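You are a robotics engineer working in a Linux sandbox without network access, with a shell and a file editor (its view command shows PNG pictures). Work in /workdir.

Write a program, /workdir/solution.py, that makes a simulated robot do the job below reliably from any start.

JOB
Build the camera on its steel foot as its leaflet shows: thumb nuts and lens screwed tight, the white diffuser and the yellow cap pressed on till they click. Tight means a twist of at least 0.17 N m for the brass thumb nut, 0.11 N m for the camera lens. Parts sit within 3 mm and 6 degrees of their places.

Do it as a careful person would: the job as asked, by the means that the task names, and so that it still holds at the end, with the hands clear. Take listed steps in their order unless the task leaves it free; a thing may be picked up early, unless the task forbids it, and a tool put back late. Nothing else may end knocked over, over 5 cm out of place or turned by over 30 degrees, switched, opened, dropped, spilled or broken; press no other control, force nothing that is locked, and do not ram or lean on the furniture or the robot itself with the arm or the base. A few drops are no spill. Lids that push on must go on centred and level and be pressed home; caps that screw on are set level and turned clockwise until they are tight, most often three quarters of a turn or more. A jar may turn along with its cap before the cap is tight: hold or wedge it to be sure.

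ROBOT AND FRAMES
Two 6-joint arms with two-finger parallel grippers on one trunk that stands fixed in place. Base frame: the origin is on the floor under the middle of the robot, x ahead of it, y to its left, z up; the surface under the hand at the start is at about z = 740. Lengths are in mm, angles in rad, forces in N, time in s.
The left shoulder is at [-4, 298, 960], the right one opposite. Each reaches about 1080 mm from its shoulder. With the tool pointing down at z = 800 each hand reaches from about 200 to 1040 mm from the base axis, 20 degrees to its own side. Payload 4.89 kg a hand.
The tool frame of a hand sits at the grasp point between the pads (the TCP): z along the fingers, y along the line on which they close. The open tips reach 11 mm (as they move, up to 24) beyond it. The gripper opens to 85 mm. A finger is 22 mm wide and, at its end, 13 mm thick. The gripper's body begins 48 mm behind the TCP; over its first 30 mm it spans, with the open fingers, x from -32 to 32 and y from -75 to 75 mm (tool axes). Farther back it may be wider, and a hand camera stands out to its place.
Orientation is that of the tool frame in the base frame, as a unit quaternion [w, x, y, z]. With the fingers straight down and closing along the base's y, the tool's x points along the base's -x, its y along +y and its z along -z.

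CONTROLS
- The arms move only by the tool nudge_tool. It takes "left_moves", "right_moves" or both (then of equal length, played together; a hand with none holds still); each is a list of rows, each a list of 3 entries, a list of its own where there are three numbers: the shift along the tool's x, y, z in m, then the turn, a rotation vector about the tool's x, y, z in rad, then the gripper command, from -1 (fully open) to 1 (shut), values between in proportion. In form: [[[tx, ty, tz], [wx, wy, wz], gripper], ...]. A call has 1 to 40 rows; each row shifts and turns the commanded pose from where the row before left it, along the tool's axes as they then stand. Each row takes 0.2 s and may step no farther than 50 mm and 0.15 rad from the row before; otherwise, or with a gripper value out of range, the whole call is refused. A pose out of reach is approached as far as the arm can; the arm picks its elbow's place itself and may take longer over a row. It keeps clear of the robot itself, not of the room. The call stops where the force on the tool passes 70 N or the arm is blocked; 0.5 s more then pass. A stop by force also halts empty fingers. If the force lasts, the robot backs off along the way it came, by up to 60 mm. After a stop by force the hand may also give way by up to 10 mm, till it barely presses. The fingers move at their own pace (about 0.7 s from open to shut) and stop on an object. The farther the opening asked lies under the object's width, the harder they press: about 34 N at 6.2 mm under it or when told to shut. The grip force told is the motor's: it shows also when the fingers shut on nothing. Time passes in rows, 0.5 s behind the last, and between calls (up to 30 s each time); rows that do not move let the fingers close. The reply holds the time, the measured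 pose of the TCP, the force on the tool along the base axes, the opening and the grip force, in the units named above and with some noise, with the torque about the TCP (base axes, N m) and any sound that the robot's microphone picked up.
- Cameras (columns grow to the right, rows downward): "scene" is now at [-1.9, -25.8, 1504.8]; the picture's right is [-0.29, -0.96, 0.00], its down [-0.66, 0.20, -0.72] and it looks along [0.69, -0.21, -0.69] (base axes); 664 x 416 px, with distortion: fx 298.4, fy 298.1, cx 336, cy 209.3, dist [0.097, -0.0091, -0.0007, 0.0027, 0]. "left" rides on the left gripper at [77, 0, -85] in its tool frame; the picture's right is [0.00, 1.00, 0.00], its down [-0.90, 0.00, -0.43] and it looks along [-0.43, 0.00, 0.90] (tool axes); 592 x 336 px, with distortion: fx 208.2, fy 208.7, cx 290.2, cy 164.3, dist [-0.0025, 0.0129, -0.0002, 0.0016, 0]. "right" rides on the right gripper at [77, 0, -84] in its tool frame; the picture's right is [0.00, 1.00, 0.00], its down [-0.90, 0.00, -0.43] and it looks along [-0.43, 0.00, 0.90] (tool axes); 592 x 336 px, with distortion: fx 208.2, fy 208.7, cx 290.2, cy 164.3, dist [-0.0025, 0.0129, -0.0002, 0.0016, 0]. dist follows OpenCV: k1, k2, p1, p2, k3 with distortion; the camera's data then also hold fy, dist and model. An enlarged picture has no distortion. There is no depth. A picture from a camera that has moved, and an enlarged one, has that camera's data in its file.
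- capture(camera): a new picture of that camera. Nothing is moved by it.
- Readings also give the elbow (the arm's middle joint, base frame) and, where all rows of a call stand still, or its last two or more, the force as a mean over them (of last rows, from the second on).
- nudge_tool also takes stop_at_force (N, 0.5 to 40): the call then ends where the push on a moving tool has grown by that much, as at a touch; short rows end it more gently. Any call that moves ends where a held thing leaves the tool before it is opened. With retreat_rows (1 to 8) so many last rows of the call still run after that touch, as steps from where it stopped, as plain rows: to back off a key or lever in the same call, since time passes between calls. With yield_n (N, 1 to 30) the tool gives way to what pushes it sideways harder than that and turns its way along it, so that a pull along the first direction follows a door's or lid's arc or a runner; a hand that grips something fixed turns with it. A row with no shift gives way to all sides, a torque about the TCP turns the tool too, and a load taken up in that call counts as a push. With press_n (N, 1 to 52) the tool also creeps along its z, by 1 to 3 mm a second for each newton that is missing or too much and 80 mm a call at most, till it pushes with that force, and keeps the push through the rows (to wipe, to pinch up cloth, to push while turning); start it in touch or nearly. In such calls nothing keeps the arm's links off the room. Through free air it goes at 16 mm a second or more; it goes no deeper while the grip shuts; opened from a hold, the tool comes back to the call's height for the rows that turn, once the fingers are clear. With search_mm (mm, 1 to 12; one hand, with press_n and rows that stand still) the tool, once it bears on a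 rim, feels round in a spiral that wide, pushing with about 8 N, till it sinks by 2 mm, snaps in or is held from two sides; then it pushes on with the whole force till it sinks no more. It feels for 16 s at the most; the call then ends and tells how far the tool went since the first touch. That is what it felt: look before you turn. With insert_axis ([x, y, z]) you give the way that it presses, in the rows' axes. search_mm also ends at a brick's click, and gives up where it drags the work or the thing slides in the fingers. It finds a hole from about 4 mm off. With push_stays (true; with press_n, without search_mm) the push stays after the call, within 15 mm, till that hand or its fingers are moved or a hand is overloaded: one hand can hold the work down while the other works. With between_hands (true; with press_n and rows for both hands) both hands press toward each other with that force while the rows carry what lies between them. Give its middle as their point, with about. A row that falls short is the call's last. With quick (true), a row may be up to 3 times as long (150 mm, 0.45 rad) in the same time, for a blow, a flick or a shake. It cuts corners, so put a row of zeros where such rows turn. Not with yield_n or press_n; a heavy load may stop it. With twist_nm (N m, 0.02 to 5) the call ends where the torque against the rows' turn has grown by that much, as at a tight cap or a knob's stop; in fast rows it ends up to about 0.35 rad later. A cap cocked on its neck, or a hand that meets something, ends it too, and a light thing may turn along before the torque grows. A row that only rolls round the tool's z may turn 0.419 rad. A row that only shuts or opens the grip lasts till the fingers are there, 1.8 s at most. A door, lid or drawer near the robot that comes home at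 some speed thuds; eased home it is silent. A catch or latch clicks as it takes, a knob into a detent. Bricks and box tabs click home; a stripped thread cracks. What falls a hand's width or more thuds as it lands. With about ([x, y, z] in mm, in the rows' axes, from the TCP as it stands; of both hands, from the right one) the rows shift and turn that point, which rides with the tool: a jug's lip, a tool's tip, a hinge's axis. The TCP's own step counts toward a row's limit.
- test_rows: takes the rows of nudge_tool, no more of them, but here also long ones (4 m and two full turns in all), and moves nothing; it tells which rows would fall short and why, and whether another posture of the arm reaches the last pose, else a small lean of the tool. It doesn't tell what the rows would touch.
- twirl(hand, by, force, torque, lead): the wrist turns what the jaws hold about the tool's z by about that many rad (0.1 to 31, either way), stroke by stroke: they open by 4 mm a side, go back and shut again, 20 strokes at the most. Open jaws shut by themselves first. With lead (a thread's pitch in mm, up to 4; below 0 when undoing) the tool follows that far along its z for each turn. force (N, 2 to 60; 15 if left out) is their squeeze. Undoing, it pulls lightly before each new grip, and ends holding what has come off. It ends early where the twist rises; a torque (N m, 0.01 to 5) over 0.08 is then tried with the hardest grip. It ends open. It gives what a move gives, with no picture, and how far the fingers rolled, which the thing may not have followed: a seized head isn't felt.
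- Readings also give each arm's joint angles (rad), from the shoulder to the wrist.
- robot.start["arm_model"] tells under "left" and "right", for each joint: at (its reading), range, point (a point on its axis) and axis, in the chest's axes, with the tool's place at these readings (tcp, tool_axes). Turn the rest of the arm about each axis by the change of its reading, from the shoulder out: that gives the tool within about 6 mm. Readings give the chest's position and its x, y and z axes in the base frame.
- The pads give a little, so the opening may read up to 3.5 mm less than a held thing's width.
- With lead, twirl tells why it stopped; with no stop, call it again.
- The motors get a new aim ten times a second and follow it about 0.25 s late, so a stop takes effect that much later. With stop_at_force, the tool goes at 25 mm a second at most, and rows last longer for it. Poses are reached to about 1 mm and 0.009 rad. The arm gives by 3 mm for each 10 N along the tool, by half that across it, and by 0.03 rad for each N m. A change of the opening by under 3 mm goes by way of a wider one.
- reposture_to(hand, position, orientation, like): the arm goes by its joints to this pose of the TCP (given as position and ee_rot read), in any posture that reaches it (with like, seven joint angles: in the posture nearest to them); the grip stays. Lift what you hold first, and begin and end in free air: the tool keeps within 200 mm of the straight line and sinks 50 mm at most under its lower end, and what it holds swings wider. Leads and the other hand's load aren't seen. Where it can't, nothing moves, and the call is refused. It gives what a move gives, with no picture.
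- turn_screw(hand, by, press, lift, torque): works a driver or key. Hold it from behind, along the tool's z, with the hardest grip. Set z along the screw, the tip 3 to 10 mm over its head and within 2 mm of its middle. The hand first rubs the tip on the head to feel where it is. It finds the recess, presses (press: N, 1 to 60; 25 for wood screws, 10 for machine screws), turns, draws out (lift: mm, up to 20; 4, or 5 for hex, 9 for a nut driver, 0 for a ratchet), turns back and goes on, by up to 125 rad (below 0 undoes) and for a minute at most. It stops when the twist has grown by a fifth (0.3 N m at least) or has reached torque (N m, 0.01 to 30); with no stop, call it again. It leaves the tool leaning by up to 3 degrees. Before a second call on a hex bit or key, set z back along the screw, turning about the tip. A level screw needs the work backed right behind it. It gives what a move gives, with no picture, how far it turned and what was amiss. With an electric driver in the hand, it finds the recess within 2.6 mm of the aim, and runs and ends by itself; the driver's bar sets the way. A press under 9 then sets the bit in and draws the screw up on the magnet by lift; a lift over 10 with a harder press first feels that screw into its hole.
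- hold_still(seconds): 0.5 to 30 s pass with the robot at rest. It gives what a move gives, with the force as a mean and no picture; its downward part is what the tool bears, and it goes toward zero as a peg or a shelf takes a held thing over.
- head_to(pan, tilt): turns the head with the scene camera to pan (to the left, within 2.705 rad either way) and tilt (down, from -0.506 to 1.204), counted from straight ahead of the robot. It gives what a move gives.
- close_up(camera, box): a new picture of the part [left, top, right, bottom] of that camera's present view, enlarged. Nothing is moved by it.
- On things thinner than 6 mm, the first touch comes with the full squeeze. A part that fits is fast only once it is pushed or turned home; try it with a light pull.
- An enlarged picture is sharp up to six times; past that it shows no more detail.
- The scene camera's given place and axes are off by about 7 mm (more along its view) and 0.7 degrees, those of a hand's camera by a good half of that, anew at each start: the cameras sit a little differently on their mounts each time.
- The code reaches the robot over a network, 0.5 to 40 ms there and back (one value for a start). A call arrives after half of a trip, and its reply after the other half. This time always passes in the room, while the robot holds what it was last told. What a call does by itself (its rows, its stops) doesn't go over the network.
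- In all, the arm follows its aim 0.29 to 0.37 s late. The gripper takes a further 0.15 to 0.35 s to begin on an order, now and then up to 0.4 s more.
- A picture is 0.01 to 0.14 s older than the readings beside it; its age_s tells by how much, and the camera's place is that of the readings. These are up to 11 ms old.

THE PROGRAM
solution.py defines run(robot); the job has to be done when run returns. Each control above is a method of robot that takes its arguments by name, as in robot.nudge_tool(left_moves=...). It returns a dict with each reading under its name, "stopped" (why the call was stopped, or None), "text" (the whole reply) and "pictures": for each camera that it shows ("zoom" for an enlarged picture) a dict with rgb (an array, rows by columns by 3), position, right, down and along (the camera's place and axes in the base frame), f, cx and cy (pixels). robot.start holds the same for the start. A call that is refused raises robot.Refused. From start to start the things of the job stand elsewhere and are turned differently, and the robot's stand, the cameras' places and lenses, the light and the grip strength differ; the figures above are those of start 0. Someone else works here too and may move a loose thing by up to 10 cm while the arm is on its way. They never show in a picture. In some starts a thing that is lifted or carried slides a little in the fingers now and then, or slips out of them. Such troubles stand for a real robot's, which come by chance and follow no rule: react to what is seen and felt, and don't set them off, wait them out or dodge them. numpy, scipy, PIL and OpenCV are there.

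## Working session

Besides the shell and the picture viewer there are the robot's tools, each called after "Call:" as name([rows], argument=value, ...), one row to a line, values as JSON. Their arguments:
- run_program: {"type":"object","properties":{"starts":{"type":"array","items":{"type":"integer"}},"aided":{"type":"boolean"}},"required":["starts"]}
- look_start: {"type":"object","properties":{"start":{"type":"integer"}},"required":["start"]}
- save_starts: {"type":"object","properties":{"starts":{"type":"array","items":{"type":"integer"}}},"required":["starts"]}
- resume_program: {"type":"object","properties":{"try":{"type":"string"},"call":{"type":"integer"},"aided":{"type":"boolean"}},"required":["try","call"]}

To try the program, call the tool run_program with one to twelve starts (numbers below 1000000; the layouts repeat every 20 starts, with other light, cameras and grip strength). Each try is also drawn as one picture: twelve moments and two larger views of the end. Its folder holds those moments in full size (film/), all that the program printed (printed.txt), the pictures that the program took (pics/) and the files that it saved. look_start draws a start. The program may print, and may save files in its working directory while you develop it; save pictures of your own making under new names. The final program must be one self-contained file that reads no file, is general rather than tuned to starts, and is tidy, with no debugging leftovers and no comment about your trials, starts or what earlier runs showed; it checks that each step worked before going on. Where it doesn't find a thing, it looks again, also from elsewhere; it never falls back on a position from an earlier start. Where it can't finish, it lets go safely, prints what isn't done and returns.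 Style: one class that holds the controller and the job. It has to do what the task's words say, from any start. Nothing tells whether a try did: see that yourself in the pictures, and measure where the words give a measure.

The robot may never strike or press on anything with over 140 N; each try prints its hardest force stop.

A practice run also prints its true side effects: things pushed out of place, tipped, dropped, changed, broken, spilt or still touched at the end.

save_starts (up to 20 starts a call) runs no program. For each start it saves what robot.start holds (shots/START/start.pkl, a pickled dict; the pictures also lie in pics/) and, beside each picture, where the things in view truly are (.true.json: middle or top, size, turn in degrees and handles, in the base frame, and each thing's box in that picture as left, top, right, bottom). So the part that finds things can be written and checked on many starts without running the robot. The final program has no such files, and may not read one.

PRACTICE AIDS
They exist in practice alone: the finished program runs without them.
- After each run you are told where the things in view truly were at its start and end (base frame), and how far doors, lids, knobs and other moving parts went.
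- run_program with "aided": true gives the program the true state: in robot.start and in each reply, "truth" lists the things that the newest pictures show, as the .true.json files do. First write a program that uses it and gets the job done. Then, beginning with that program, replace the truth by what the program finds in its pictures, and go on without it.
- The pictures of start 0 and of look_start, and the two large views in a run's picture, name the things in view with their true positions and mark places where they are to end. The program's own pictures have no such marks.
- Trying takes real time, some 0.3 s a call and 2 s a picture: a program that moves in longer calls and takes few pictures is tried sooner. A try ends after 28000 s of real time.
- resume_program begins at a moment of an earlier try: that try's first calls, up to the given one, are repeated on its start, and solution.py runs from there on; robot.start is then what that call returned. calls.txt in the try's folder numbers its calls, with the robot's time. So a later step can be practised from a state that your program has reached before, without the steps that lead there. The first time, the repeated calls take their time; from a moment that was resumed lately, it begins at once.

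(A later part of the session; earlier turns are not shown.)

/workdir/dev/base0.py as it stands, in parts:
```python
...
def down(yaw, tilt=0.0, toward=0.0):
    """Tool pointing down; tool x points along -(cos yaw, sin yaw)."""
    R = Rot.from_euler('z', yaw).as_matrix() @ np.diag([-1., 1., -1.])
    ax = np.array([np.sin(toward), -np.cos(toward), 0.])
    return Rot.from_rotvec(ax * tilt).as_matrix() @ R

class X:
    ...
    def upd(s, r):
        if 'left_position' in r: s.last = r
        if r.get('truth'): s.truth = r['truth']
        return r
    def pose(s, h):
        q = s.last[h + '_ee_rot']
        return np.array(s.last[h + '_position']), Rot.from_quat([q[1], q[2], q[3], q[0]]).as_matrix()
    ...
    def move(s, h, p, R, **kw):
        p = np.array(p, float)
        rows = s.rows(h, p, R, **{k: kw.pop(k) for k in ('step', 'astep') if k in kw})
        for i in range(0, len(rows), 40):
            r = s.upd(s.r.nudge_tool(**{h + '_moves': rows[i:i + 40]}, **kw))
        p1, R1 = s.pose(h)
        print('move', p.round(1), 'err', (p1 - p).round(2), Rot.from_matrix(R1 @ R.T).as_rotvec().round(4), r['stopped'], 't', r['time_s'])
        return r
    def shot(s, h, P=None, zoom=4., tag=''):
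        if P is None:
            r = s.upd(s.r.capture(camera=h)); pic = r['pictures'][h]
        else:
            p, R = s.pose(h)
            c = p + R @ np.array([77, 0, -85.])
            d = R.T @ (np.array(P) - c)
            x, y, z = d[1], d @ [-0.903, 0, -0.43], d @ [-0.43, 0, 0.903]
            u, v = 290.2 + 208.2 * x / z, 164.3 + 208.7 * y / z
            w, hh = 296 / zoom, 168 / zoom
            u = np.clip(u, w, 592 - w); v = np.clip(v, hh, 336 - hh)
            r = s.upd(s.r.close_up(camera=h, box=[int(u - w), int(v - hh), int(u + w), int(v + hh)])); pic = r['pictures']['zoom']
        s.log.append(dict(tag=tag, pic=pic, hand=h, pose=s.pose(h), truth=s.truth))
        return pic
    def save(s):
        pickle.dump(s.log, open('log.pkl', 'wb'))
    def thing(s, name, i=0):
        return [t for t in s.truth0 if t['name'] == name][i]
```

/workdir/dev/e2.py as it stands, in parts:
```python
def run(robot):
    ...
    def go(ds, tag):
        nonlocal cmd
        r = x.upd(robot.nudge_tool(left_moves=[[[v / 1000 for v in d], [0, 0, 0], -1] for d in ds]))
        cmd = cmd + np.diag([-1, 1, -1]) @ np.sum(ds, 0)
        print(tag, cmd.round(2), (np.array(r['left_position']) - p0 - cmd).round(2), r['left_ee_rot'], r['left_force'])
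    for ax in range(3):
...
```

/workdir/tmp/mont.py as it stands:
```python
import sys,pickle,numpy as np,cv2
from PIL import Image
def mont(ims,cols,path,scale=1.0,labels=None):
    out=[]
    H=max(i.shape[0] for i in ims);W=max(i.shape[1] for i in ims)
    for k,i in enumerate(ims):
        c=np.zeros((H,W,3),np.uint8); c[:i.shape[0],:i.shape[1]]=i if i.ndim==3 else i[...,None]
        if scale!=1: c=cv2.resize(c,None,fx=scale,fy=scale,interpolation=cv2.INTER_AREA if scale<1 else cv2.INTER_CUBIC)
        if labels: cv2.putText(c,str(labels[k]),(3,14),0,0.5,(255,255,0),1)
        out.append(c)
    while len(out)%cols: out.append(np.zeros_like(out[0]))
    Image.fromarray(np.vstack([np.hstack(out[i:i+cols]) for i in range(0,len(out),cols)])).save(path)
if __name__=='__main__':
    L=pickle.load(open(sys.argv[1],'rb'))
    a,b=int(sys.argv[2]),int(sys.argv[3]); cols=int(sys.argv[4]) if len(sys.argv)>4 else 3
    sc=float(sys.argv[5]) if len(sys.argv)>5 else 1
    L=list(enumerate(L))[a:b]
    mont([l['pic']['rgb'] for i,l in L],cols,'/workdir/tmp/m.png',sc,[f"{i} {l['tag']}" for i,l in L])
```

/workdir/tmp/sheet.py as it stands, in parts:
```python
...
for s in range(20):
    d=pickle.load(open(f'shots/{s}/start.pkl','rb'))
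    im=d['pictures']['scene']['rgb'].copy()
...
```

Call:
run_program(starts=[2], aided=true)

```text
start 2: the program ran to its end; ended at 79 s after 82 calls; force stops 0; side effects: none; picture: runs/005_start2/film.png
truly, at the start (base frame, mm): camera foot middle [610.0, 406.0, 773.0], turned 123.0 degrees; processor board middle [649.0, 708.0, 748.0], turned 162.0 degrees; brass spacer middle [600.0, 273.0, 749.0], turned -55.0 degrees; brass spacer middle [681.0, 225.0, 749.0], turned -129.0 degrees; sensor board middle [812.0, 644.0, 747.0], turned -89.0 degrees; camera housing middle [768.0, 297.0, 764.0], turned 88.0 degrees; colour filter middle [637.0, 242.0, 747.0], turned -157.0 degrees; focus ring middle [540.0, 600.0, 746.0], turned 146.0 degrees; light ring middle [814.0, 502.0, 750.0], turned -60.0 degrees; brass thumb nut middle [647.0, 563.0, 747.0], turned -147.0 degrees; brass thumb nut middle [727.0, 400.0, 747.0], turned -159.0 degrees; camera lens middle [610.0, 633.0, 772.0], turned 96.0 degrees; diffuser ring middle [834.0, 405.0, 744.0], turned 61.0 degrees; dust cap middle [710.0, 584.0, 746.0], turned 150.0 degrees; red lead middle [609.0, 58.0, 743.0]; yellow lead middle [610.0, -22.0, 743.0]
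truly, at the end (base frame, mm): camera foot middle [610.0, 406.0, 773.0], turned 123.0 degrees; processor board middle [649.0, 708.0, 748.0], turned 162.0 degrees; brass spacer middle [600.0, 273.0, 749.0], turned -55.0 degrees; brass spacer middle [681.0, 225.0, 749.0], turned -129.0 degrees; camera housing middle [768.0, 297.0, 764.0], turned 88.0 degrees; colour filter middle [637.0, 242.0, 747.0], turned -157.0 degrees; focus ring middle [540.0, 600.0, 746.0], turned 146.0 degrees; light ring middle [814.0, 502.0, 750.0], turned -60.0 degrees; brass thumb nut middle [647.0, 563.0, 747.0], turned -147.0 degrees; brass thumb nut middle [727.0, 400.0, 747.0], turned -159.0 degrees; camera lens middle [610.0, 633.0, 772.0], turned 96.0 degrees; diffuser ring middle [834.0, 405.0, 744.0], turned 61.0 degrees; dust cap middle [710.0, 584.0, 746.0], turned 150.0 degrees; blue lead middle [610.0, 138.0, 743.0]; blue plug middle [708.0, 155.0, 746.0], turned -90.0 degrees; blue plug middle [708.0, 121.0, 746.0], turned -90.0 degrees
02] [0.2, -0.1, -0.3]
step [-0.  0. -2.] [-0.2 -0.7  0. ] [-0.001, -0.002, 1.0, -0.002] [-0.1, 0.4, 0.4]
step [-0.   0.  -2.4] [ 0.1 -1.4  0.5] [-0.001, -0.002, 1.0, -0.001] [0.6, 1.3, -1.2]
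step [-0.   0.  -2.8] [ 0.2 -1.7  0.2] [-0.001, -0.002, 1.0, -0.002] [-0.2, 0.3, -0.7]
step [-0.   0.  -3.2] [ 0.2 -1.6  0.6] [-0.001, -0.002, 1.0, -0.002] [0.4, 0.4, 0.3]
step [-0.   0.  -2.8] [ 0.2 -1.7  0.2] [-0.001, -0.002, 1.0, -0.002] [0.4, -0.6, -0.1]
step [-0.   0.  -2.4] [-0.5 -0.7 -0.6] [-0.001, -0.002, 1.0, -0.002] [-0.5, 1.3, 0.4]
step [-0.  0. -2.] [-0.4 -0.8  0.3] [-0.001, -0.002, 1.0, -0.002] [-0.4, 0.1, 0.3]
step [-0.   0.  -1.6] [ 0.3 -0.3 -0.4] [-0.001, -0.002, 1.0, -0.002] [0.3, -0.4, 0.4]
step [-0.   0.  -1.2] [-0.4 -0.9 -0.6] [-0.001, -0.002, 1.0, -0.001] [0.6, 0.4, -0.2]
step [-0.   0.  -0.8] [-0.3 -0.8 -1. ] [-0.001, -0.002, 1.0, -0.002] [0.0, 0.5, 0.3]
step [-0.   0.  -0.4] [-0.5 -0.9 -0.4] [-0.001, -0.002, 1.0, -0.002] [-0.9, -0.3, -0.8]
step [-0.  0. -0.] [-0.5 -0.8 -0.8] [-0.001, -0.002, 1.0, -0.002] [0.1, -0.9, 0.3]
away [-0.75 -0.79 -3.84] [-0.35 -0.51 -0.66] [-0.001, -0.002, 1.0, -0.002] [0.8, 0.6, -0.1]
back [-0.  0.  0.] [-0.2 -0.8 -0.9] [-0.002, -0.002, 1.0, -0.002] [0.2, 0.0, -0.1]
away [-0.63 -3.21 -2.17] [-0.07 -0.39 -0.93] [-0.001, -0.002, 1.0, -0.001] [0.1, 0.4, 0.2]
back [-0.  0.  0.] [-1.  -1.1  0.6] [-0.002, -0.002, 1.0, -0.002] [0.2, 0.2, -0.5]
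away [-7.82  5.68  4.22] [-0.18 -1.18  0.08] [-0.001, -0.002, 1.0, -0.002] [-0.2, -0.1, -0.3]
back [0. 0. 0.] [-0.3 -1.7 -0.6] [-0.002, -0.002, 1.0, -0.002] [-0.4, 0.4, -0.1]
away [ 7.59 -3.74 -0.25] [-0.29 -0.86 -1.15] [-0.002, -0.002, 1.0, -0.001] [-0.4, 0.2, -0.7]
back [ 0.  0. -0.] [-1.1 -0.3 -0.8] [-0.002, -0.002, 1.0, -0.002] [0.3, 0.0, -0.2]
away [13.95 -1.31  7.48] [-0.45 -0.49 -0.28] [-0.002, -0.002, 1.0, -0.002] [0.4, 0.5, 0.9]
back [ 0.  0. -0.] [ 0.5  0.  -0.8] [-0.002, -0.002, 1.0, -0.002] [-0.2, -0.5, -0.4]
away [ 4.39 -3.27  1.9 ] [-0.09 -0.63 -1.9 ] [-0.001, -0.002, 1.0, -0.001] [0.7, 0.1, -0.6]
back [ 0.  0. -0.] [ 0.1 -1.4 -1.3] [-0.002, -0.002, 1.0, -0.002] [-0.4, 0.0, -0.8]
away [-2.47  6.26  0.77] [-0.13 -1.86 -0.67] [-0.001, -0.002, 1.0, -0.002] [0.1, 0.0, -0.2]
back [ 0.  0. -0.] [ 0.5 -0.5 -1.1] [-0.002, -0.002, 1.0, -0.002] [-0.3, -0.3, 1.0]
away [-8.2  -3.99 -2.11] [ 0.1   0.29 -0.79] [-0.001, -0.002, 1.0, -0.001] [0.2, -0.3, 0.7]
back [ 0.  0. -0.] [ 0.1 -0.6 -0.9] [-0.002, -0.002, 1.0, -0.002] [0.2, 1.1, 0.6]
[ 0.4 -0.6 -0.9]
[ 0.4 -0.6 -0.9]
[ 0.4 -0.6 -0.9]
```

```bash
cd /workdir; d=$(ls -d runs/* | tail -1); cat $d/printed.txt; python3 - <<E
import pickle,sys
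sys.path.insert(0,'tmp')
from mont import mont
L=pickle.load(open('$d/log.pkl','rb'))
mont([l['pic']['rgb'][::-1,::-1] for l in L[1:]],3,'tmp/m.png')
E
```

```text
move [ 450. -250. 1050.] err [-0.9 -1.8 -0.3] [ 0.006 -0.002  0.   ] None t 2.3
move [ 700.  450. 1000.] err [ 1.4 -0.3 -2.5] [ 0.     -0.0004  0.    ] None t 4.9
move [ 830.  490. 1000.] err [-1.3  0.4  4.3] [-0.0039  0.0018  0.0022] None t 6.4
[{'name': 'camera leaflet', 'centre': [1021.0, 496.0, 873.0], 'size': [420.0, 193.0, 265.0], 'yaw': -93.0, 'tilt': 0, 'foot_top_z': [740.0, 1005.0]}]
move [600. 400. 900.] err [ 0.8  1.8 -2. ] [ 0.004 -0.008 -0.006] None t 9.3
move [600. 400. 850.] err [-1.3  0.2 -0.6] [-0.004  0.004  0.004] None t 10.3
step [-0.4  0.   0. ] [0.5 0.2 0.1] [-0.001, -0.002, 1.0, -0.002] [0.3, -0.6, -0.1]
step [-0.8  0.   0. ] [ 0.1 -0.4 -0.1] [-0.001, -0.002, 1.0, -0.002] [-0.1, -0.3, -0.2]
step [-1.2  0.   0. ] [ 0.5 -0.4 -0.1] [-0.001, -0.002, 1.0, -0.002] [-0.3, -0.3, 0.3]
step [-1.6  0.   0. ] [ 0.9 -0.4 -0.1] [-0.001, -0.002, 1.0, -0.002] [-0.7, 0.0, 0.7]
step [-2.  0.  0.] [ 0.2 -1.  -0.1] [-0.001, -0.002, 1.0, -0.002] [-0.7, 0.0, -0.4]
step [-2.4  0.   0. ] [ 0.7 -0.9  0. ] [-0.001, -0.002, 1.0, -0.002] [-0.8, 0.4, -0.2]
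step [-2.8  0.   0. ] [-0.3 -0.7  0.1] [-0.001, -0.002, 1.0, -0.002] [0.1, 0.8, 0.0]
step [-3.2  0.   0. ] [ 0.1 -0.7  0.2] [-0.001, -0.002, 1.0, -0.002] [0.4, 0.7, -0.3]
step [-2.8  0.   0. ] [-0.3 -0.7  0.2] [-0.001, -0.002, 1.0, -0.002] [0.4, -0.3, -0.1]
step [-2.4  0.   0. ] [-0.7 -0.7  0.2] [-0.001, -0.002, 1.0, -0.002] [-0.4, -0.4, 0.4]
step [-2.  0.  0.] [-0.2 -1.   0. ] [-0.001, -0.002, 1.0, -0.002] [0.5, 0.7, 0.5]
step [-1.6  0.   0. ] [-0.6 -0.9  0.1] [-0.001, -0.002, 1.0, -0.002] [0.2, 0.6, -0.4]
step [-1.2  0.   0. ] [ 0.3 -1.3  0.3] [-0.002, -0.002, 1.0, -0.002] [-0.5, -0.5, -0.1]
step [-0.8  0.   0. ] [-0.1 -1.2  0.4] [-0.001, -0.002, 1.0, -0.002] [0.6, -0.2, 0.1]
step [-0.4  0.   0. ] [-0.5 -1.2  0.3] [-0.001, -0.002, 1.0, -0.002] [-0.1, 0.4, 0.8]
step [-0.  0.  0.] [-0.9 -1.2  0.3] [-0.001, -0.002, 1.0, -0.002] [0.0, -0.7, 0.0]
step [-0.   0.4  0. ] [-0.1 -0.9  0.2] [-0.001, -0.002, 1.0, -0.002] [0.0, -0.4, 0.0]
step [-0.   0.8  0. ] [-0.1 -1.3  0.1] [-0.001, -0.002, 1.0, -0.002] [0.1, -0.5, 0.8]
step [-0.   1.2  0. ] [ 0.8 -1.1  0.2] [-0.001, -0.002, 1.0, -0.002] [0.7, 0.7, 0.1]
step [-0.   1.6  0. ] [ 0.1 -0.8  0.1] [-0.001, -0.002, 1.0, -0.002] [0.4, 0.4, 0.0]
step [-0.  2.  0.] [-0.4 -0.5  0.2] [-0.001, -0.002, 1.0, -0.002] [0.6, -0.3, -0.3]
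step [-0.   2.4  0. ] [ 0.1 -0.2  0.2] [-0.001, -0.002, 1.0, -0.002] [-0.3, 0.5, -1.1]
step [-0.   2.8  0. ] [ 0.1 -0.7  0.2] [-0.001, -0.002, 1.0, -0.002] [-0.2, -0.3, 0.1]
step [-0.   3.2  0. ] [-0.2 -0.1  0.2] [-0.001, -0.002, 1.0, -0.002] [0.6, 0.1, 0.0]
step [-0.   2.8  0. ] [ 0.7 -0.5  0.4] [-0.001, -0.002, 1.0, -0.001] [-0.1, 0.7, -0.7]
step [-0.   2.4  0. ] [-0.2 -0.9 -1. ] [-0.001, -0.002, 1.0, -0.002] [0.1, -0.5, 0.2]
step [-0.  2.  0.] [-0.1 -1.3 -1. ] [-0.001, -0.002, 1.0, -0.001] [-0.2, 0.8, -0.8]
step [-0.   1.6  0. ] [-0.1 -0.8 -1.1] [-0.001, -0.002, 1.0, -0.002] [0.0, 0.2, 0.3]
step [-0.   1.2  0. ] [ 0.1 -0.4  0.2] [-0.001, -0.002, 1.0, -0.002] [-0.6, -1.4, 0.7]
step [-0.   0.8  0. ] [0.1 0.1 0.1] [-0.001, -0.002, 1.0, -0.002] [0.6, -1.3, 0.9]
step [-0.   0.4  0. ] [-0.3 -1.1  0.2] [-0.001, -0.002, 1.0, -0.001] [-0.9, 0.6, 0.6]
step [-0.  0.  0.] [ 0.4 -1.8  0.2] [-0.001, -0.002, 1.0, -0.001] [-0.7, -0.1, -0.1]
step [-0.   0.  -0.4] [-0.3 -0.7  0.4] [-0.001, -0.002, 1.0, -0.002] [0.5, -0.2, -0.7]
step [-0.   0.  -0.8] [-0.3 -0.8  0.1] [-0.001, -0.002, 1.0, -0.002] [0.2, 0.7, 0.7]
step [-0.   0.  -1.2] [-0.3 -0.7  0.5] [-0.001, -0.002, 1.0, -0.002] [0.0, 0.5, 0.7]
step [-0.   0.  -1.6] [-0.3 -0.7  0.9] [-0.001, -0.002, 1.0, -0.002] [0.2, -0.1, -0.3]
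step [-0.  0. -2.] [-0.2 -0.7  0. ] [-0.001, -0.002, 1.0, -0.002] [-0.1, 0.4, 0.4]
step [-0.   0.  -2.4] [ 0.1 -1.4  0.5] [-0.001, -0.002, 1.0, -0.001] [0.6, 1.3, -1.2]
step [-0.   0.  -2.8] [ 0.2 -1.7  0.2] [-0.001, -0.002, 1.0, -0.002] [-0.2, 0.3, -0.7]
step [-0.   0.  -3.2] [ 0.2 -1.6  0.6] [-0.001, -0.002, 1.0, -0.002] [0.4, 0.4, 0.3]
step [-0.   0.  -2.8] [ 0.2 -1.7  0.2] [-0.001, -0.002, 1.0, -0.002] [0.4, -0.6, -0.1]
step [-0.   0.  -2.4] [-0.5 -0.7 -0.6] [-0.001, -0.002, 1.0, -0.002] [-0.5, 1.3, 0.4]
step [-0.  0. -2.] [-0.4 -0.8  0.3] [-0.001, -0.002, 1.0, -0.002] [-0.4, 0.1, 0.3]
step [-0.   0.  -1.6] [ 0.3 -0.3 -0.4] [-0.001, -0.002, 1.0, -0.002] [0.3, -0.4, 0.4]
step [-0.   0.  -1.2] [-0.4 -0.9 -0.6] [-0.001, -0.002, 1.0, -0.001] [0.6, 0.4, -0.2]
step [-0.   0.  -0.8] [-0.3 -0.8 -1. ] [-0.001, -0.002, 1.0, -0.002] [0.0, 0.5, 0.3]
step [-0.   0.  -0.4] [-0.5 -0.9 -0.4] [-0.001, -0.002, 1.0, -0.002] [-0.9, -0.3, -0.8]
step [-0.  0. -0.] [-0.5 -0.8 -0.8] [-0.001, -0.002, 1.0, -0.002] [0.1, -0.9, 0.3]
away [-0.75 -0.79 -3.84] [-0.35 -0.51 -0.66] [-0.001, -0.002, 1.0, -0.002] [0.8, 0.6, -0.1]
back [-0.  0.  0.] [-0.2 -0.8 -0.9] [-0.002, -0.002, 1.0, -0.002] [0.2, 0.0, -0.1]
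away [-0.63 -3.21 -2.17] [-0.07 -0.39 -0.93] [-0.001, -0.002, 1.0, -0.001] [0.1, 0.4, 0.2]
back [-0.  0.  0.] [-1.  -1.1  0.6] [-0.002, -0.002, 1.0, -0.002] [0.2, 0.2, -0.5]
away [-7.82  5.68  4.22] [-0.18 -1.18  0.08] [-0.001, -0.002, 1.0, -0.002] [-0.2, -0.1, -0.3]
back [0. 0. 0.] [-0.3 -1.7 -0.6] [-0.002, -0.002, 1.0, -0.002] [-0.4, 0.4, -0.1]
away [ 7.59 -3.74 -0.25] [-0.29 -0.86 -1.15] [-0.002, -0.002, 1.0, -0.001] [-0.4, 0.2, -0.7]
back [ 0.  0. -0.] [-1.1 -0.3 -0.8] [-0.002, -0.002, 1.0, -0.002] [0.3, 0.0, -0.2]
away [13.95 -1.31  7.48] [-0.45 -0.49 -0.28] [-0.002, -0.002, 1.0, -0.002] [0.4, 0.5, 0.9]
back [ 0.  0. -0.] [ 0.5  0.  -0.8] [-0.002, -0.002, 1.0, -0.002] [-0.2, -0.5, -0.4]
away [ 4.39 -3.27  1.9 ] [-0.09 -0.63 -1.9 ] [-0.001, -0.002, 1.0, -0.001] [0.7, 0.1, -0.6]
back [ 0.  0. -0.] [ 0.1 -1.4 -1.3] [-0.002, -0.002, 1.0, -0.002] [-0.4, 0.0, -0.8]
away [-2.47  6.26  0.77] [-0.13 -1.86 -0.67] [-0.001, -0.002, 1.0, -0.002] [0.1, 0.0, -0.2]
back [ 0.  0. -0.] [ 0.5 -0.5 -1.1] [-0.002, -0.002, 1.0, -0.002] [-0.3, -0.3, 1.0]
away [-8.2  -3.99 -2.11] [ 0.1   0.29 -0.79] [-0.001, -0.002, 1.0, -0.001] [0.2, -0.3, 0.7]
back [ 0.  0. -0.] [ 0.1 -0.6 -0.9] [-0.002, -0.002, 1.0, -0.002] [0.2, 1.1, 0.6]
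[ 0.4 -0.6 -0.9]
[ 0.4 -0.6 -0.9]
[ 0.4 -0.6 -0.9]
```

View /workdir/tmp/m.png

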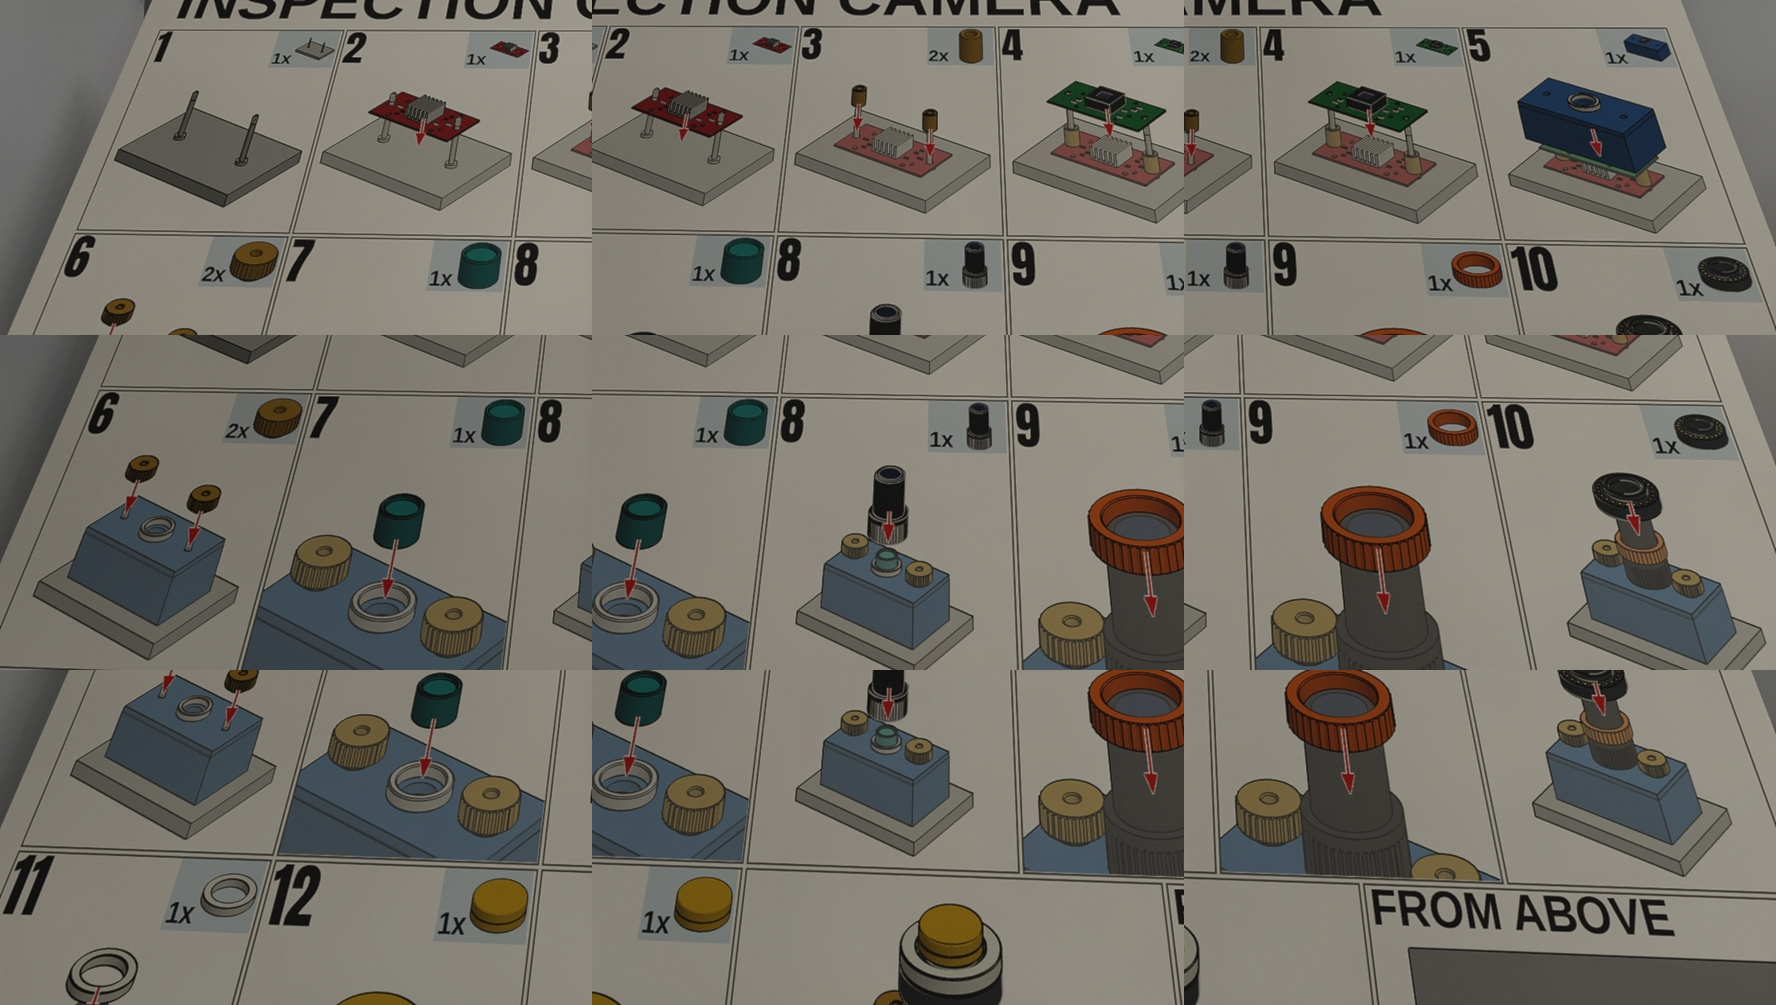

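```bash
cd /workdir; cat > tmp/chk.py <<'E'
import pickle,numpy as np,cv2,json,sys
from scipy.spatial.transform import Rotation as Rot
sys.path.insert(0,'tmp'); from mont import mont
np.set_printoptions(precision=4,suppress=True,linewidth=150)
for f in ('runs/004_start2/log.pkl',):
  for l in pickle.load(open(f,'rb'))[:8]:
    p,R=l['pose'];c=l['pic'];C=np.array([c['right'],c['down'],c['along']]).T
    print((R.T@(c['position']-p)).round(2),(R.T@C)[:,2],(R.T@C)[:,0],c['f'],c['cx'],c['cy'],c['rgb'].shape)
for s in range(6):
    d=pickle.load(open(f'shots/{s}/start.pkl','rb'))
    for h in ('left','right'):
        c=d['pictures'][h];print(s,h,(c['position']-np.array(d[h+'_position'])).round(1),c['along'],c['dist'],c['cx'],c['cy'])
def proj(c,P):
    C=np.array([c['right'],c['down'],c['along']]);q=(P-c['position'])@C.T
    x,y=q[...,0]/q[...,2],q[...,1]/q[...,2];k=c.get('dist',np.zeros(5));r=x*x+y*y;g=1+k[0]*r+k[1]*r*r
    return c['f']*(x*g+2*k[2]*x*y+k[3]*(r+2*x*x))+c['cx'],c.get('fy',c['f'])*(y*g+k[2]*(r+2*y*y)+2*k[3]*x*y)+c['cy']
X,Y=np.meshgrid(np.arange(1150,400,-1.),np.arange(850,50,-1.),indexing='ij')
P=np.stack([X,Y,X*0+740],-1)
L=pickle.load(open('runs/004_start2/log.pkl','rb'));ims=[]
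for l in L[:2]:
    u,v=proj(l['pic'],P);im=cv2.remap(l['pic']['rgb'],u.astype('f4'),v.astype('f4'),cv2.INTER_CUBIC)
    for x in range(450,1150,50):
        cv2.putText(im,str(x),(0,1150-x+4),0,0.4,(255,255,0))
        for y in range(100,850,50): cv2.circle(im,(850-y,1150-x),1,(255,0,255),-1);cv2.putText(im,str(y),(850-y-12,745),0,0.4,(255,255,0))
    ims.append(im)
mont(ims,2,'tmp/m.png')
E
python3 tmp/chk.py
```

```text
[ 76.29   0.72 -84.11] [-0.4319  0.0026  0.9019] [ 0.0014  1.     -0.0022] 208.2 290.2 164.3 (336, 592, 3)
[ 75.96   0.46 -84.72] [-0.4308  0.0023  0.9025] [ 0.0022  1.     -0.0015] 208.2 290.2 164.3 (336, 592, 3)
[ 75.97   0.56 -84.72] [-0.4305  0.0021  0.9026] [ 0.0021  1.     -0.0013] 456.4 298.4 153.6 (335, 592, 3)
[ 76.05   0.3  -85.1 ] [-0.4311  0.0013  0.9023] [ 0.0019  0.9999 -0.0007] 456.1 128.2 96.8 (335, 592, 3)
[ 75.88   0.85 -84.85] [-0.4303  0.0028  0.9027] [ 0.0029  1.     -0.0017] 1245.8 294.4 204.7 (335, 592, 3)
[ 76.09   1.09 -84.68] [-0.4308  0.0012  0.9024] [ 0.0019  0.9999 -0.0006] 1244.7 300.6 216.8 (335, 592, 3)
[ 75.86   0.68 -84.62] [-0.4305 -0.0006  0.9027] [0.0008 1.     0.001 ] 456.1 211.6 155.8 (335, 592, 3)
[ 76.13   0.77 -85.02] [-0.4301 -0.0001  0.9028] [0.0009 1.     0.0005] 456.4 296.1 166.7 (335, 592, 3)
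0 left [-77.8  -0.9  84.9] [ 0.4296  0.0005 -0.903 ] [-0.0025  0.0129 -0.0002  0.0016  0.    ] 290.2 164.3
0 right [-77.1   0.8  85.1] [ 0.4298  0.0007 -0.9029] [-0.0025  0.0129 -0.0002  0.0016  0.    ] 290.2 164.3
1 left [-76.6   0.9  84.8] [ 0.4303  0.001  -0.9027] [-0.0025  0.0129 -0.0002  0.0016  0.    ] 290.2 164.3
1 right [-76.   -0.3  84.9] [ 0.4298  0.0011 -0.9029] [-0.0025  0.0129 -0.0002  0.0016  0.    ] 290.2 164.3
2 left [-75.8   0.8  84.6] [ 0.4298  0.0013 -0.9029] [-0.0025  0.0129 -0.0002  0.0016  0.    ] 290.2 164.3
2 right [-76.6  -0.6  85.3] [ 0.4309  0.002  -0.9024] [-0.0025  0.0129 -0.0002  0.0016  0.    ] 290.2 164.3
3 left [-77.6   0.1  84.7] [ 0.4312 -0.0005 -0.9023] [-0.0025  0.0129 -0.0002  0.0016  0.    ] 290.2 164.3
3 right [-76.8   0.5  85.1] [ 0.4325  0.0002 -0.9016] [-0.0025  0.0129 -0.0002  0.0016  0.    ] 290.2 164.3
4 left [-75.8   0.3  84.8] [ 0.431   0.001  -0.9024] [-0.0025  0.0129 -0.0002  0.0016  0.    ] 290.2 164.3
4 right [-76.6  -0.1  84.9] [ 0.4313  0.0011 -0.9022] [-0.0025  0.0129 -0.0002  0.0016  0.    ] 290.2 164.3
5 left [-76.3   0.5  84.7] [ 0.431  -0.0003 -0.9023] [-0.0025  0.0129 -0.0002  0.0016  0.    ] 290.2 164.3
5 right [-76.5  -0.6  84.9] [ 0.4315 -0.0002 -0.9022] [-0.0025  0.0129 -0.0002  0.0016  0.    ] 290.2 164.3
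```

View /workdir/tmp/m.png

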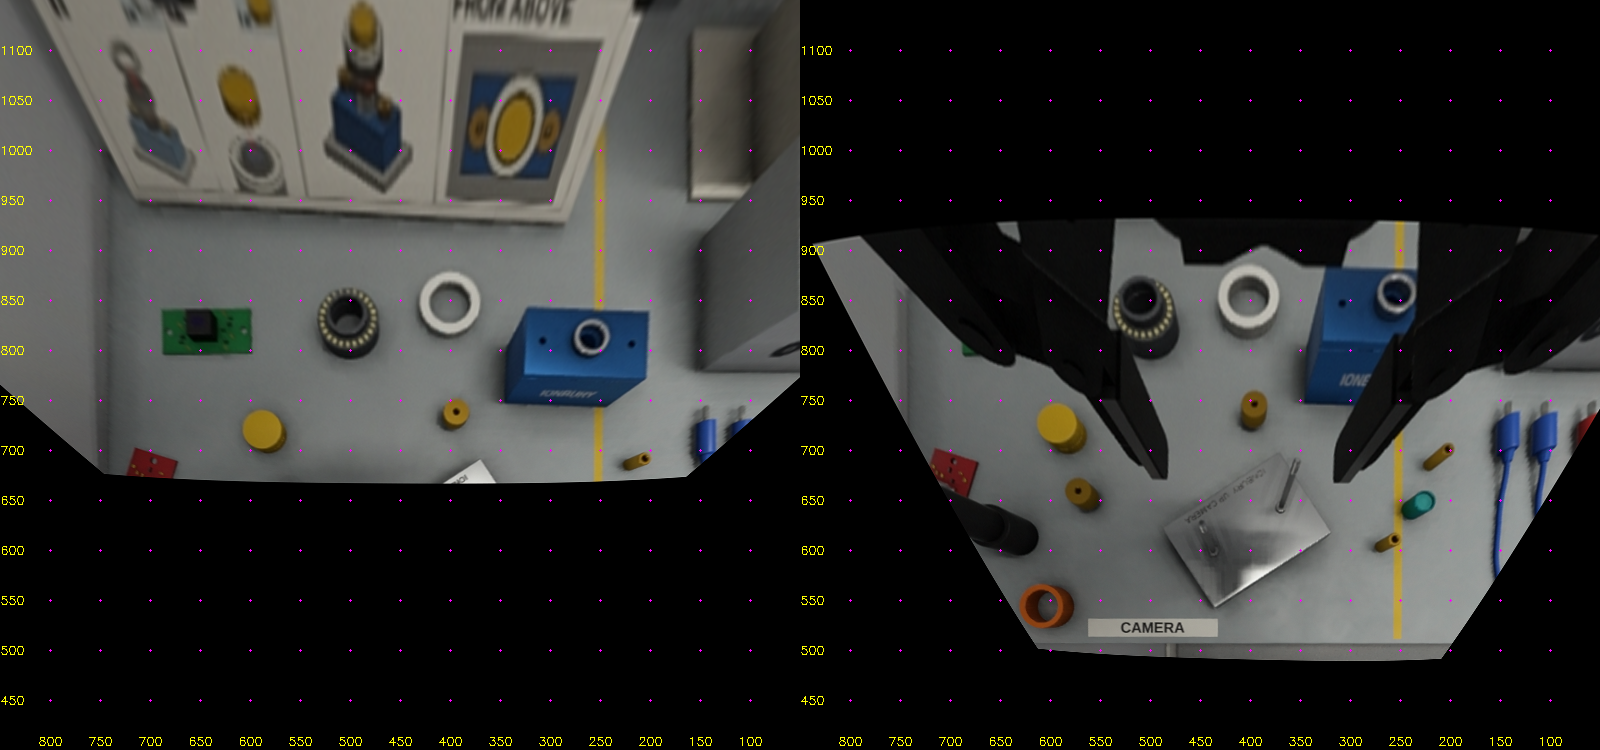

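```bash
cd /workdir; cat > dev/e3.py <<'E'
def run(robot):
    x = X(robot); x.truth0 = robot.start['truth']; h = 'left'
    import builtins, io, contextlib
    def mv(*a, **k):
        with contextlib.redirect_stdout(io.StringIO()): r = x.move(*a, **k)
        if r['stopped']: print(r['stopped'])
        return r
    def grip(w):
        x.g[h] = 1 - 2 * w / 85
        return x.upd(robot.nudge_tool(left_moves=[[[0, 0, 0], [0, 0, 0], x.g[h]]]))
    mv('right', [400, -400, 1050], down(-0.3))
    # gripper profile seen by the scene camera
    sc = robot.start['pictures']['scene']
    P = np.array([480, 150, 1100.]); d = P - sc['position']; d /= np.linalg.norm(d)
    az = np.arctan2(d[1], d[0]); el = np.arcsin(-d[2])
    def scene(tag):
        p, R = x.pose(h); c = p - 90 * R[:, 2] - sc['position']
        u = sc['cx'] + sc['f'] * (c @ sc['right']) / (c @ sc['along']); v = sc['cy'] + sc['f'] * (c @ sc['down']) / (c @ sc['along'])
        r = robot.close_up(camera='scene', box=[int(u - 140), int(v - 88), int(u + 140), int(v + 88)])
        x.log.append(dict(tag=tag, pic=r['pictures']['zoom'], hand=h, pose=x.pose(h)))
    mv(h, P, down(az + 1.57, -el, az)); scene('side')
    mv(h, P, down(az, -el, az)); scene('front'); grip(25); scene('front25'); grip(85)
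    mv(h, [560, 330, 900], down(0))
    for w in (85, 64, 45, 30, 15, 0):
        r = grip(w)
        mv(h, [545, 330, 800], down(1.57))
        x.shot(h, None, tag='grip%d' % w); x.log[-1]['open'] = r['left_opening']
        mv(h, [545, 330, 770], down(1.57))
        r = x.upd(robot.nudge_tool(left_moves=[[[0, 0, .002], [0, 0, 0], x.g[h]]] * 15, stop_at_force=3))
        print(w, r['left_opening'], r['left_position'], r['left_force'], r['stopped'], r['time_s'])
        r = x.upd(robot.hold_still(seconds=0.5)); print('   ', r['left_position'], r['left_force'])
        mv(h, [545, 330, 800], down(1.57))
    grip(85)
    mv(h, [560, 330, 900], down(0.3))
    def look(name, i, yaw, tilt, dist, zoom):
        t = x.thing(name, i); c = np.array(t['centre'])
        R = down(yaw, tilt, yaw)
        p = c - R @ (np.array([77, 0, -85]) + dist * np.array([-0.3, 0, 0.954]))
        mv(h, p, R); x.shot(h, c, zoom, name); x.log[-1]['t'] = t
    for yaw, tilt in ((0.3, 0), (1.8, 0), (2.9, 0), (1.2, 0.4), (-1.2, 0), (-2.4, 0), (-1.0, 0.4), (0.3, 0.6), (0.3, -0.3)):
        look('camera foot', 0, yaw, tilt, 210 + 60 * (tilt > 0), 2.2)
    for name, i, dist, zoom in (('camera housing', 0, 220, 2.6), ('brass spacer', 0, 200, 6), ('colour filter', 0, 200, 6), ('brass thumb nut', 1, 200, 6), ('light ring', 0, 200, 4), ('diffuser ring', 0, 200, 4)):
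        for yaw, tilt in ((0.3, 0), (1.6, 0), (-1.2, 0), (0.1, 0.7)):
            look(name, i, yaw, tilt, dist + 100 * (tilt > 0), zoom if not tilt else min(6, zoom * 1.4))
    for name, i, dist, zoom in (('dust cap', 0, 220, 5), ('focus ring', 0, 220, 5), ('camera lens', 0, 260, 3.5), ('sensor board', 0, 240, 3.5), ('processor board', 0, 240, 3.5)):
        for yaw, tilt in ((1.4, 0.1), (0.7, 0.3), (1.3, 0.7)):
            t = x.thing(name, i); c = np.array(t['centre'])
            R = down(yaw, tilt, yaw)
            p = c - R @ (np.array([77, 0, -85]) + (dist + 100 * (tilt > 0.5)) * np.array([-0.3, 0, 0.954]))
            p[1] = min(p[1], 570)
            mv(h, p, R); x.shot(h, c, zoom, name); x.log[-1]['t'] = t
    x.save()
E
cat dev/base0.py dev/e3.py > solution.py
```

```text
(no output)
```

Call:
run_program(starts=[2], aided=true)

```text
start 2: the program ran to its end; ended at 192 s after 149 calls; force stops 0; side effects: none; picture: runs/006_start2/film.png
truly, at the start (base frame, mm): camera foot middle [610.0, 406.0, 773.0], turned 123.0 degrees; processor board middle [649.0, 708.0, 748.0], turned 162.0 degrees; brass spacer middle [600.0, 273.0, 749.0], turned -55.0 degrees; brass spacer middle [681.0, 225.0, 749.0], turned -129.0 degrees; sensor board middle [812.0, 644.0, 747.0], turned -89.0 degrees; camera housing middle [768.0, 297.0, 764.0], turned 88.0 degrees; colour filter middle [637.0, 242.0, 747.0], turned -157.0 degrees; focus ring middle [540.0, 600.0, 746.0], turned 146.0 degrees; light ring middle [814.0, 502.0, 750.0], turned -60.0 degrees; brass thumb nut middle [647.0, 563.0, 747.0], turned -147.0 degrees; brass thumb nut middle [727.0, 400.0, 747.0], turned -159.0 degrees; camera lens middle [610.0, 633.0, 772.0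], turned 96.0 degrees; diffuser ring middle [834.0, 405.0, 744.0], turned 61.0 degrees; dust cap middle [710.0, 584.0, 746.0], turned 150.0 degrees; red lead middle [609.0, 58.0, 743.0]; yellow lead middle [610.0, -22.0, 743.0]
truly, at the end (base frame, mm): camera foot middle [610.0, 406.0, 773.0], turned 123.0 degrees; processor board middle [649.0, 708.0, 748.0], turned 162.0 degrees; brass spacer middle [600.0, 273.0, 749.0], turned -55.0 degrees; brass spacer middle [681.0, 225.0, 749.0], turned -129.0 degrees; camera housing middle [768.0, 297.0, 764.0], turned 88.0 degrees; colour filter middle [637.0, 242.0, 747.0], turned -157.0 degrees; focus ring middle [540.0, 600.0, 746.0], turned 146.0 degrees; light ring middle [814.0, 502.0, 750.0], turned -60.0 degrees; brass thumb nut middle [647.0, 563.0, 747.0], turned -147.0 degrees; brass thumb nut middle [727.0, 400.0, 747.0], turned -159.0 degrees; camera lens middle [610.0, 633.0, 772.0], turned 96.0 degrees; diffuser ring middle [834.0, 405.0, 744.0], turned 61.0 degrees; dust cap middle [710.0, 584.0, 746.0], turned 150.0 degrees; track bed middle [628.0, -455.0, 779.0], turned -90.0 degrees; track roller middle [593.0, -636.0, 760.0], turned -90.0 degrees; camera leaflet middle [1021.0, 496.0, 873.0], turned -93.0 degrees
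85 85.4 [545.7, 329.9, 763.4] [-0.3, -0.9, 1.3] stopped in row 5 (left hand): the force on the tool changed by as much as was asked; the commanded pose now lies on the row's line, as far along as the tool got 21.9
    [545.8, 329.9, 763.5] [-0.6, -0.8, -0.6]
64 64.5 [544.5, 329.2, 757.9] [0.0, -0.1, 0.6] stopped in row 8 (left hand): the force on the tool changed by as much as was asked; the commanded pose now lies on the row's line, as far along as the tool got 29.1
    [544.6, 329.2, 758.0] [0.7, 0.2, 0.6]
45 45.2 [545.5, 331.0, 761.8] [-0.5, 0.0, 0.4] stopped in row 6 (left hand): the force on the tool changed by as much as was asked; the commanded pose now lies on the row's line, as far along as the tool got 36.3
    [545.5, 331.0, 761.8] [-0.4, 1.4, 0.5]
30 30.2 [546.4, 330.4, 763.4] [0.1, -0.8, 0.4] stopped in row 6 (left hand): the force on the tool changed by as much as was asked; the commanded pose now lies on the row's line, as far along as the tool got 43.0
    [546.4, 330.4, 763.4] [-0.3, 0.6, 0.0]
15 15.1 [545.0, 329.2, 764.1] [0.0, -0.4, -0.6] stopped in row 5 (left hand): the force on the tool changed by as much as was asked; the commanded pose now lies on the row's line, as far along as the tool got 49.5
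    [545.0, 329.3, 764.2] [-0.2, -0.4, 0.7]
0 0.1 [545.1, 331.2, 764.0] [0.7, -1.4, 1.1] stopped in row 6 (left hand): the force on the tool changed by as much as was asked; the commanded pose now lies on the row's line, as far along as the tool got 56.2
    [545.1, 331.2, 764.0] [-0.3, -0.9, 0.5]
```

```bash
cd /workdir; d=$(ls -d runs/* | tail -1); cp $d/log.pkl tmp/geo.pkl; cat > tmp/g.py <<'E'
import pickle,sys,numpy as np,cv2
sys.path.insert(0,'tmp')
from mont import mont
L=pickle.load(open('tmp/geo.pkl','rb'))
def proj(c,P):
    C=np.array([c['right'],c['down'],c['along']]);q=(P-c['position'])@C.T
    return c['f']*q[...,0]/q[...,2]+c['cx'],c['f']*q[...,1]/q[...,2]+c['cy']
ims=[]
for l,ax in zip(L[:3],(0,1,1)):
    p,R=l['pose'];Z,A=np.meshgrid(np.arange(-300,40,.6),np.arange(-150,150,.6),indexing='ij')
    u,v=proj(l['pic'],p+Z[...,None]*R[:,2]+A[...,None]*R[:,ax]);im=cv2.remap(l['pic']['rgb'],u.astype('f4'),v.astype('f4'),cv2.INTER_CUBIC)
    im=((im/255.)**.6*255).astype('u1')
    for z in range(-300,41,25):
        cv2.putText(im,str(z),(0,int((z+300)/.6)+4),0,0.4,(255,255,0))
        for a in range(-125,150,25): cv2.circle(im,(int((a+150)/.6),int((z+300)/.6)),1,(255,0,255),-1);cv2.putText(im,str(a),(int((a+150)/.6)-12,12),0,0.4,(255,255,0))
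    ims.append(im)
mont(ims,3,'tmp/m.png')
E
python3 tmp/g.py
```

```text
(no output)
```

View /workdir/tmp/m.png

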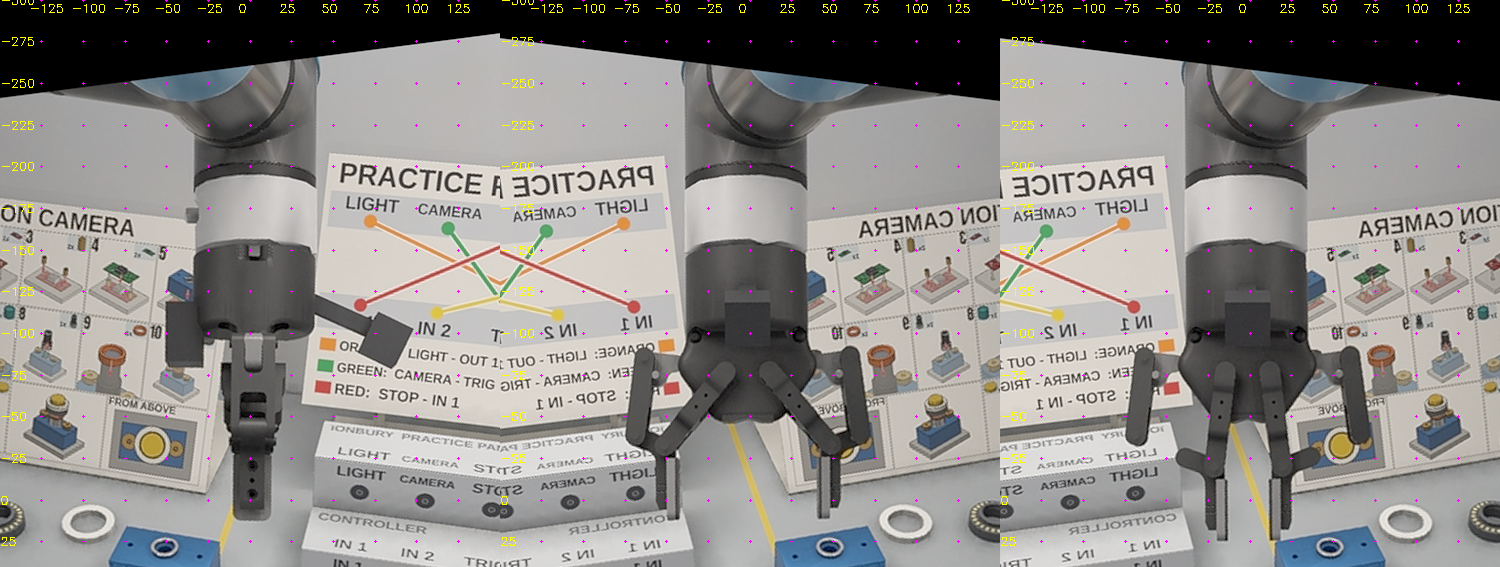

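```bash
cd /workdir; python3 - <<'E'
import pickle,sys,numpy as np
sys.path.insert(0,'tmp')
from mont import mont
L=pickle.load(open('tmp/geo.pkl','rb'))
print([(i,l['tag']) for i,l in enumerate(L)][8::3])
ix=[9,12,16,21,25,29,33,37,41,44,47,50,53,56,7]
mont([((L[i]['pic']['rgb']/255.)**.7*255).astype('u1') for i in ix],3,'tmp/m.png',0.9,ix)
E
```

```text
[(8, 'grip0'), (11, 'camera foot'), (14, 'camera foot'), (17, 'camera foot'), (20, 'camera housing'), (23, 'brass spacer'), (26, 'colour filter'), (29, 'colour filter'), (32, 'brass thumb nut'), (35, 'light ring'), (38, 'diffuser ring'), (41, 'diffuser ring'), (44, 'dust cap'), (47, 'focus ring'), (50, 'camera lens'), (53, 'sensor board'), (56, 'processor board')]
```

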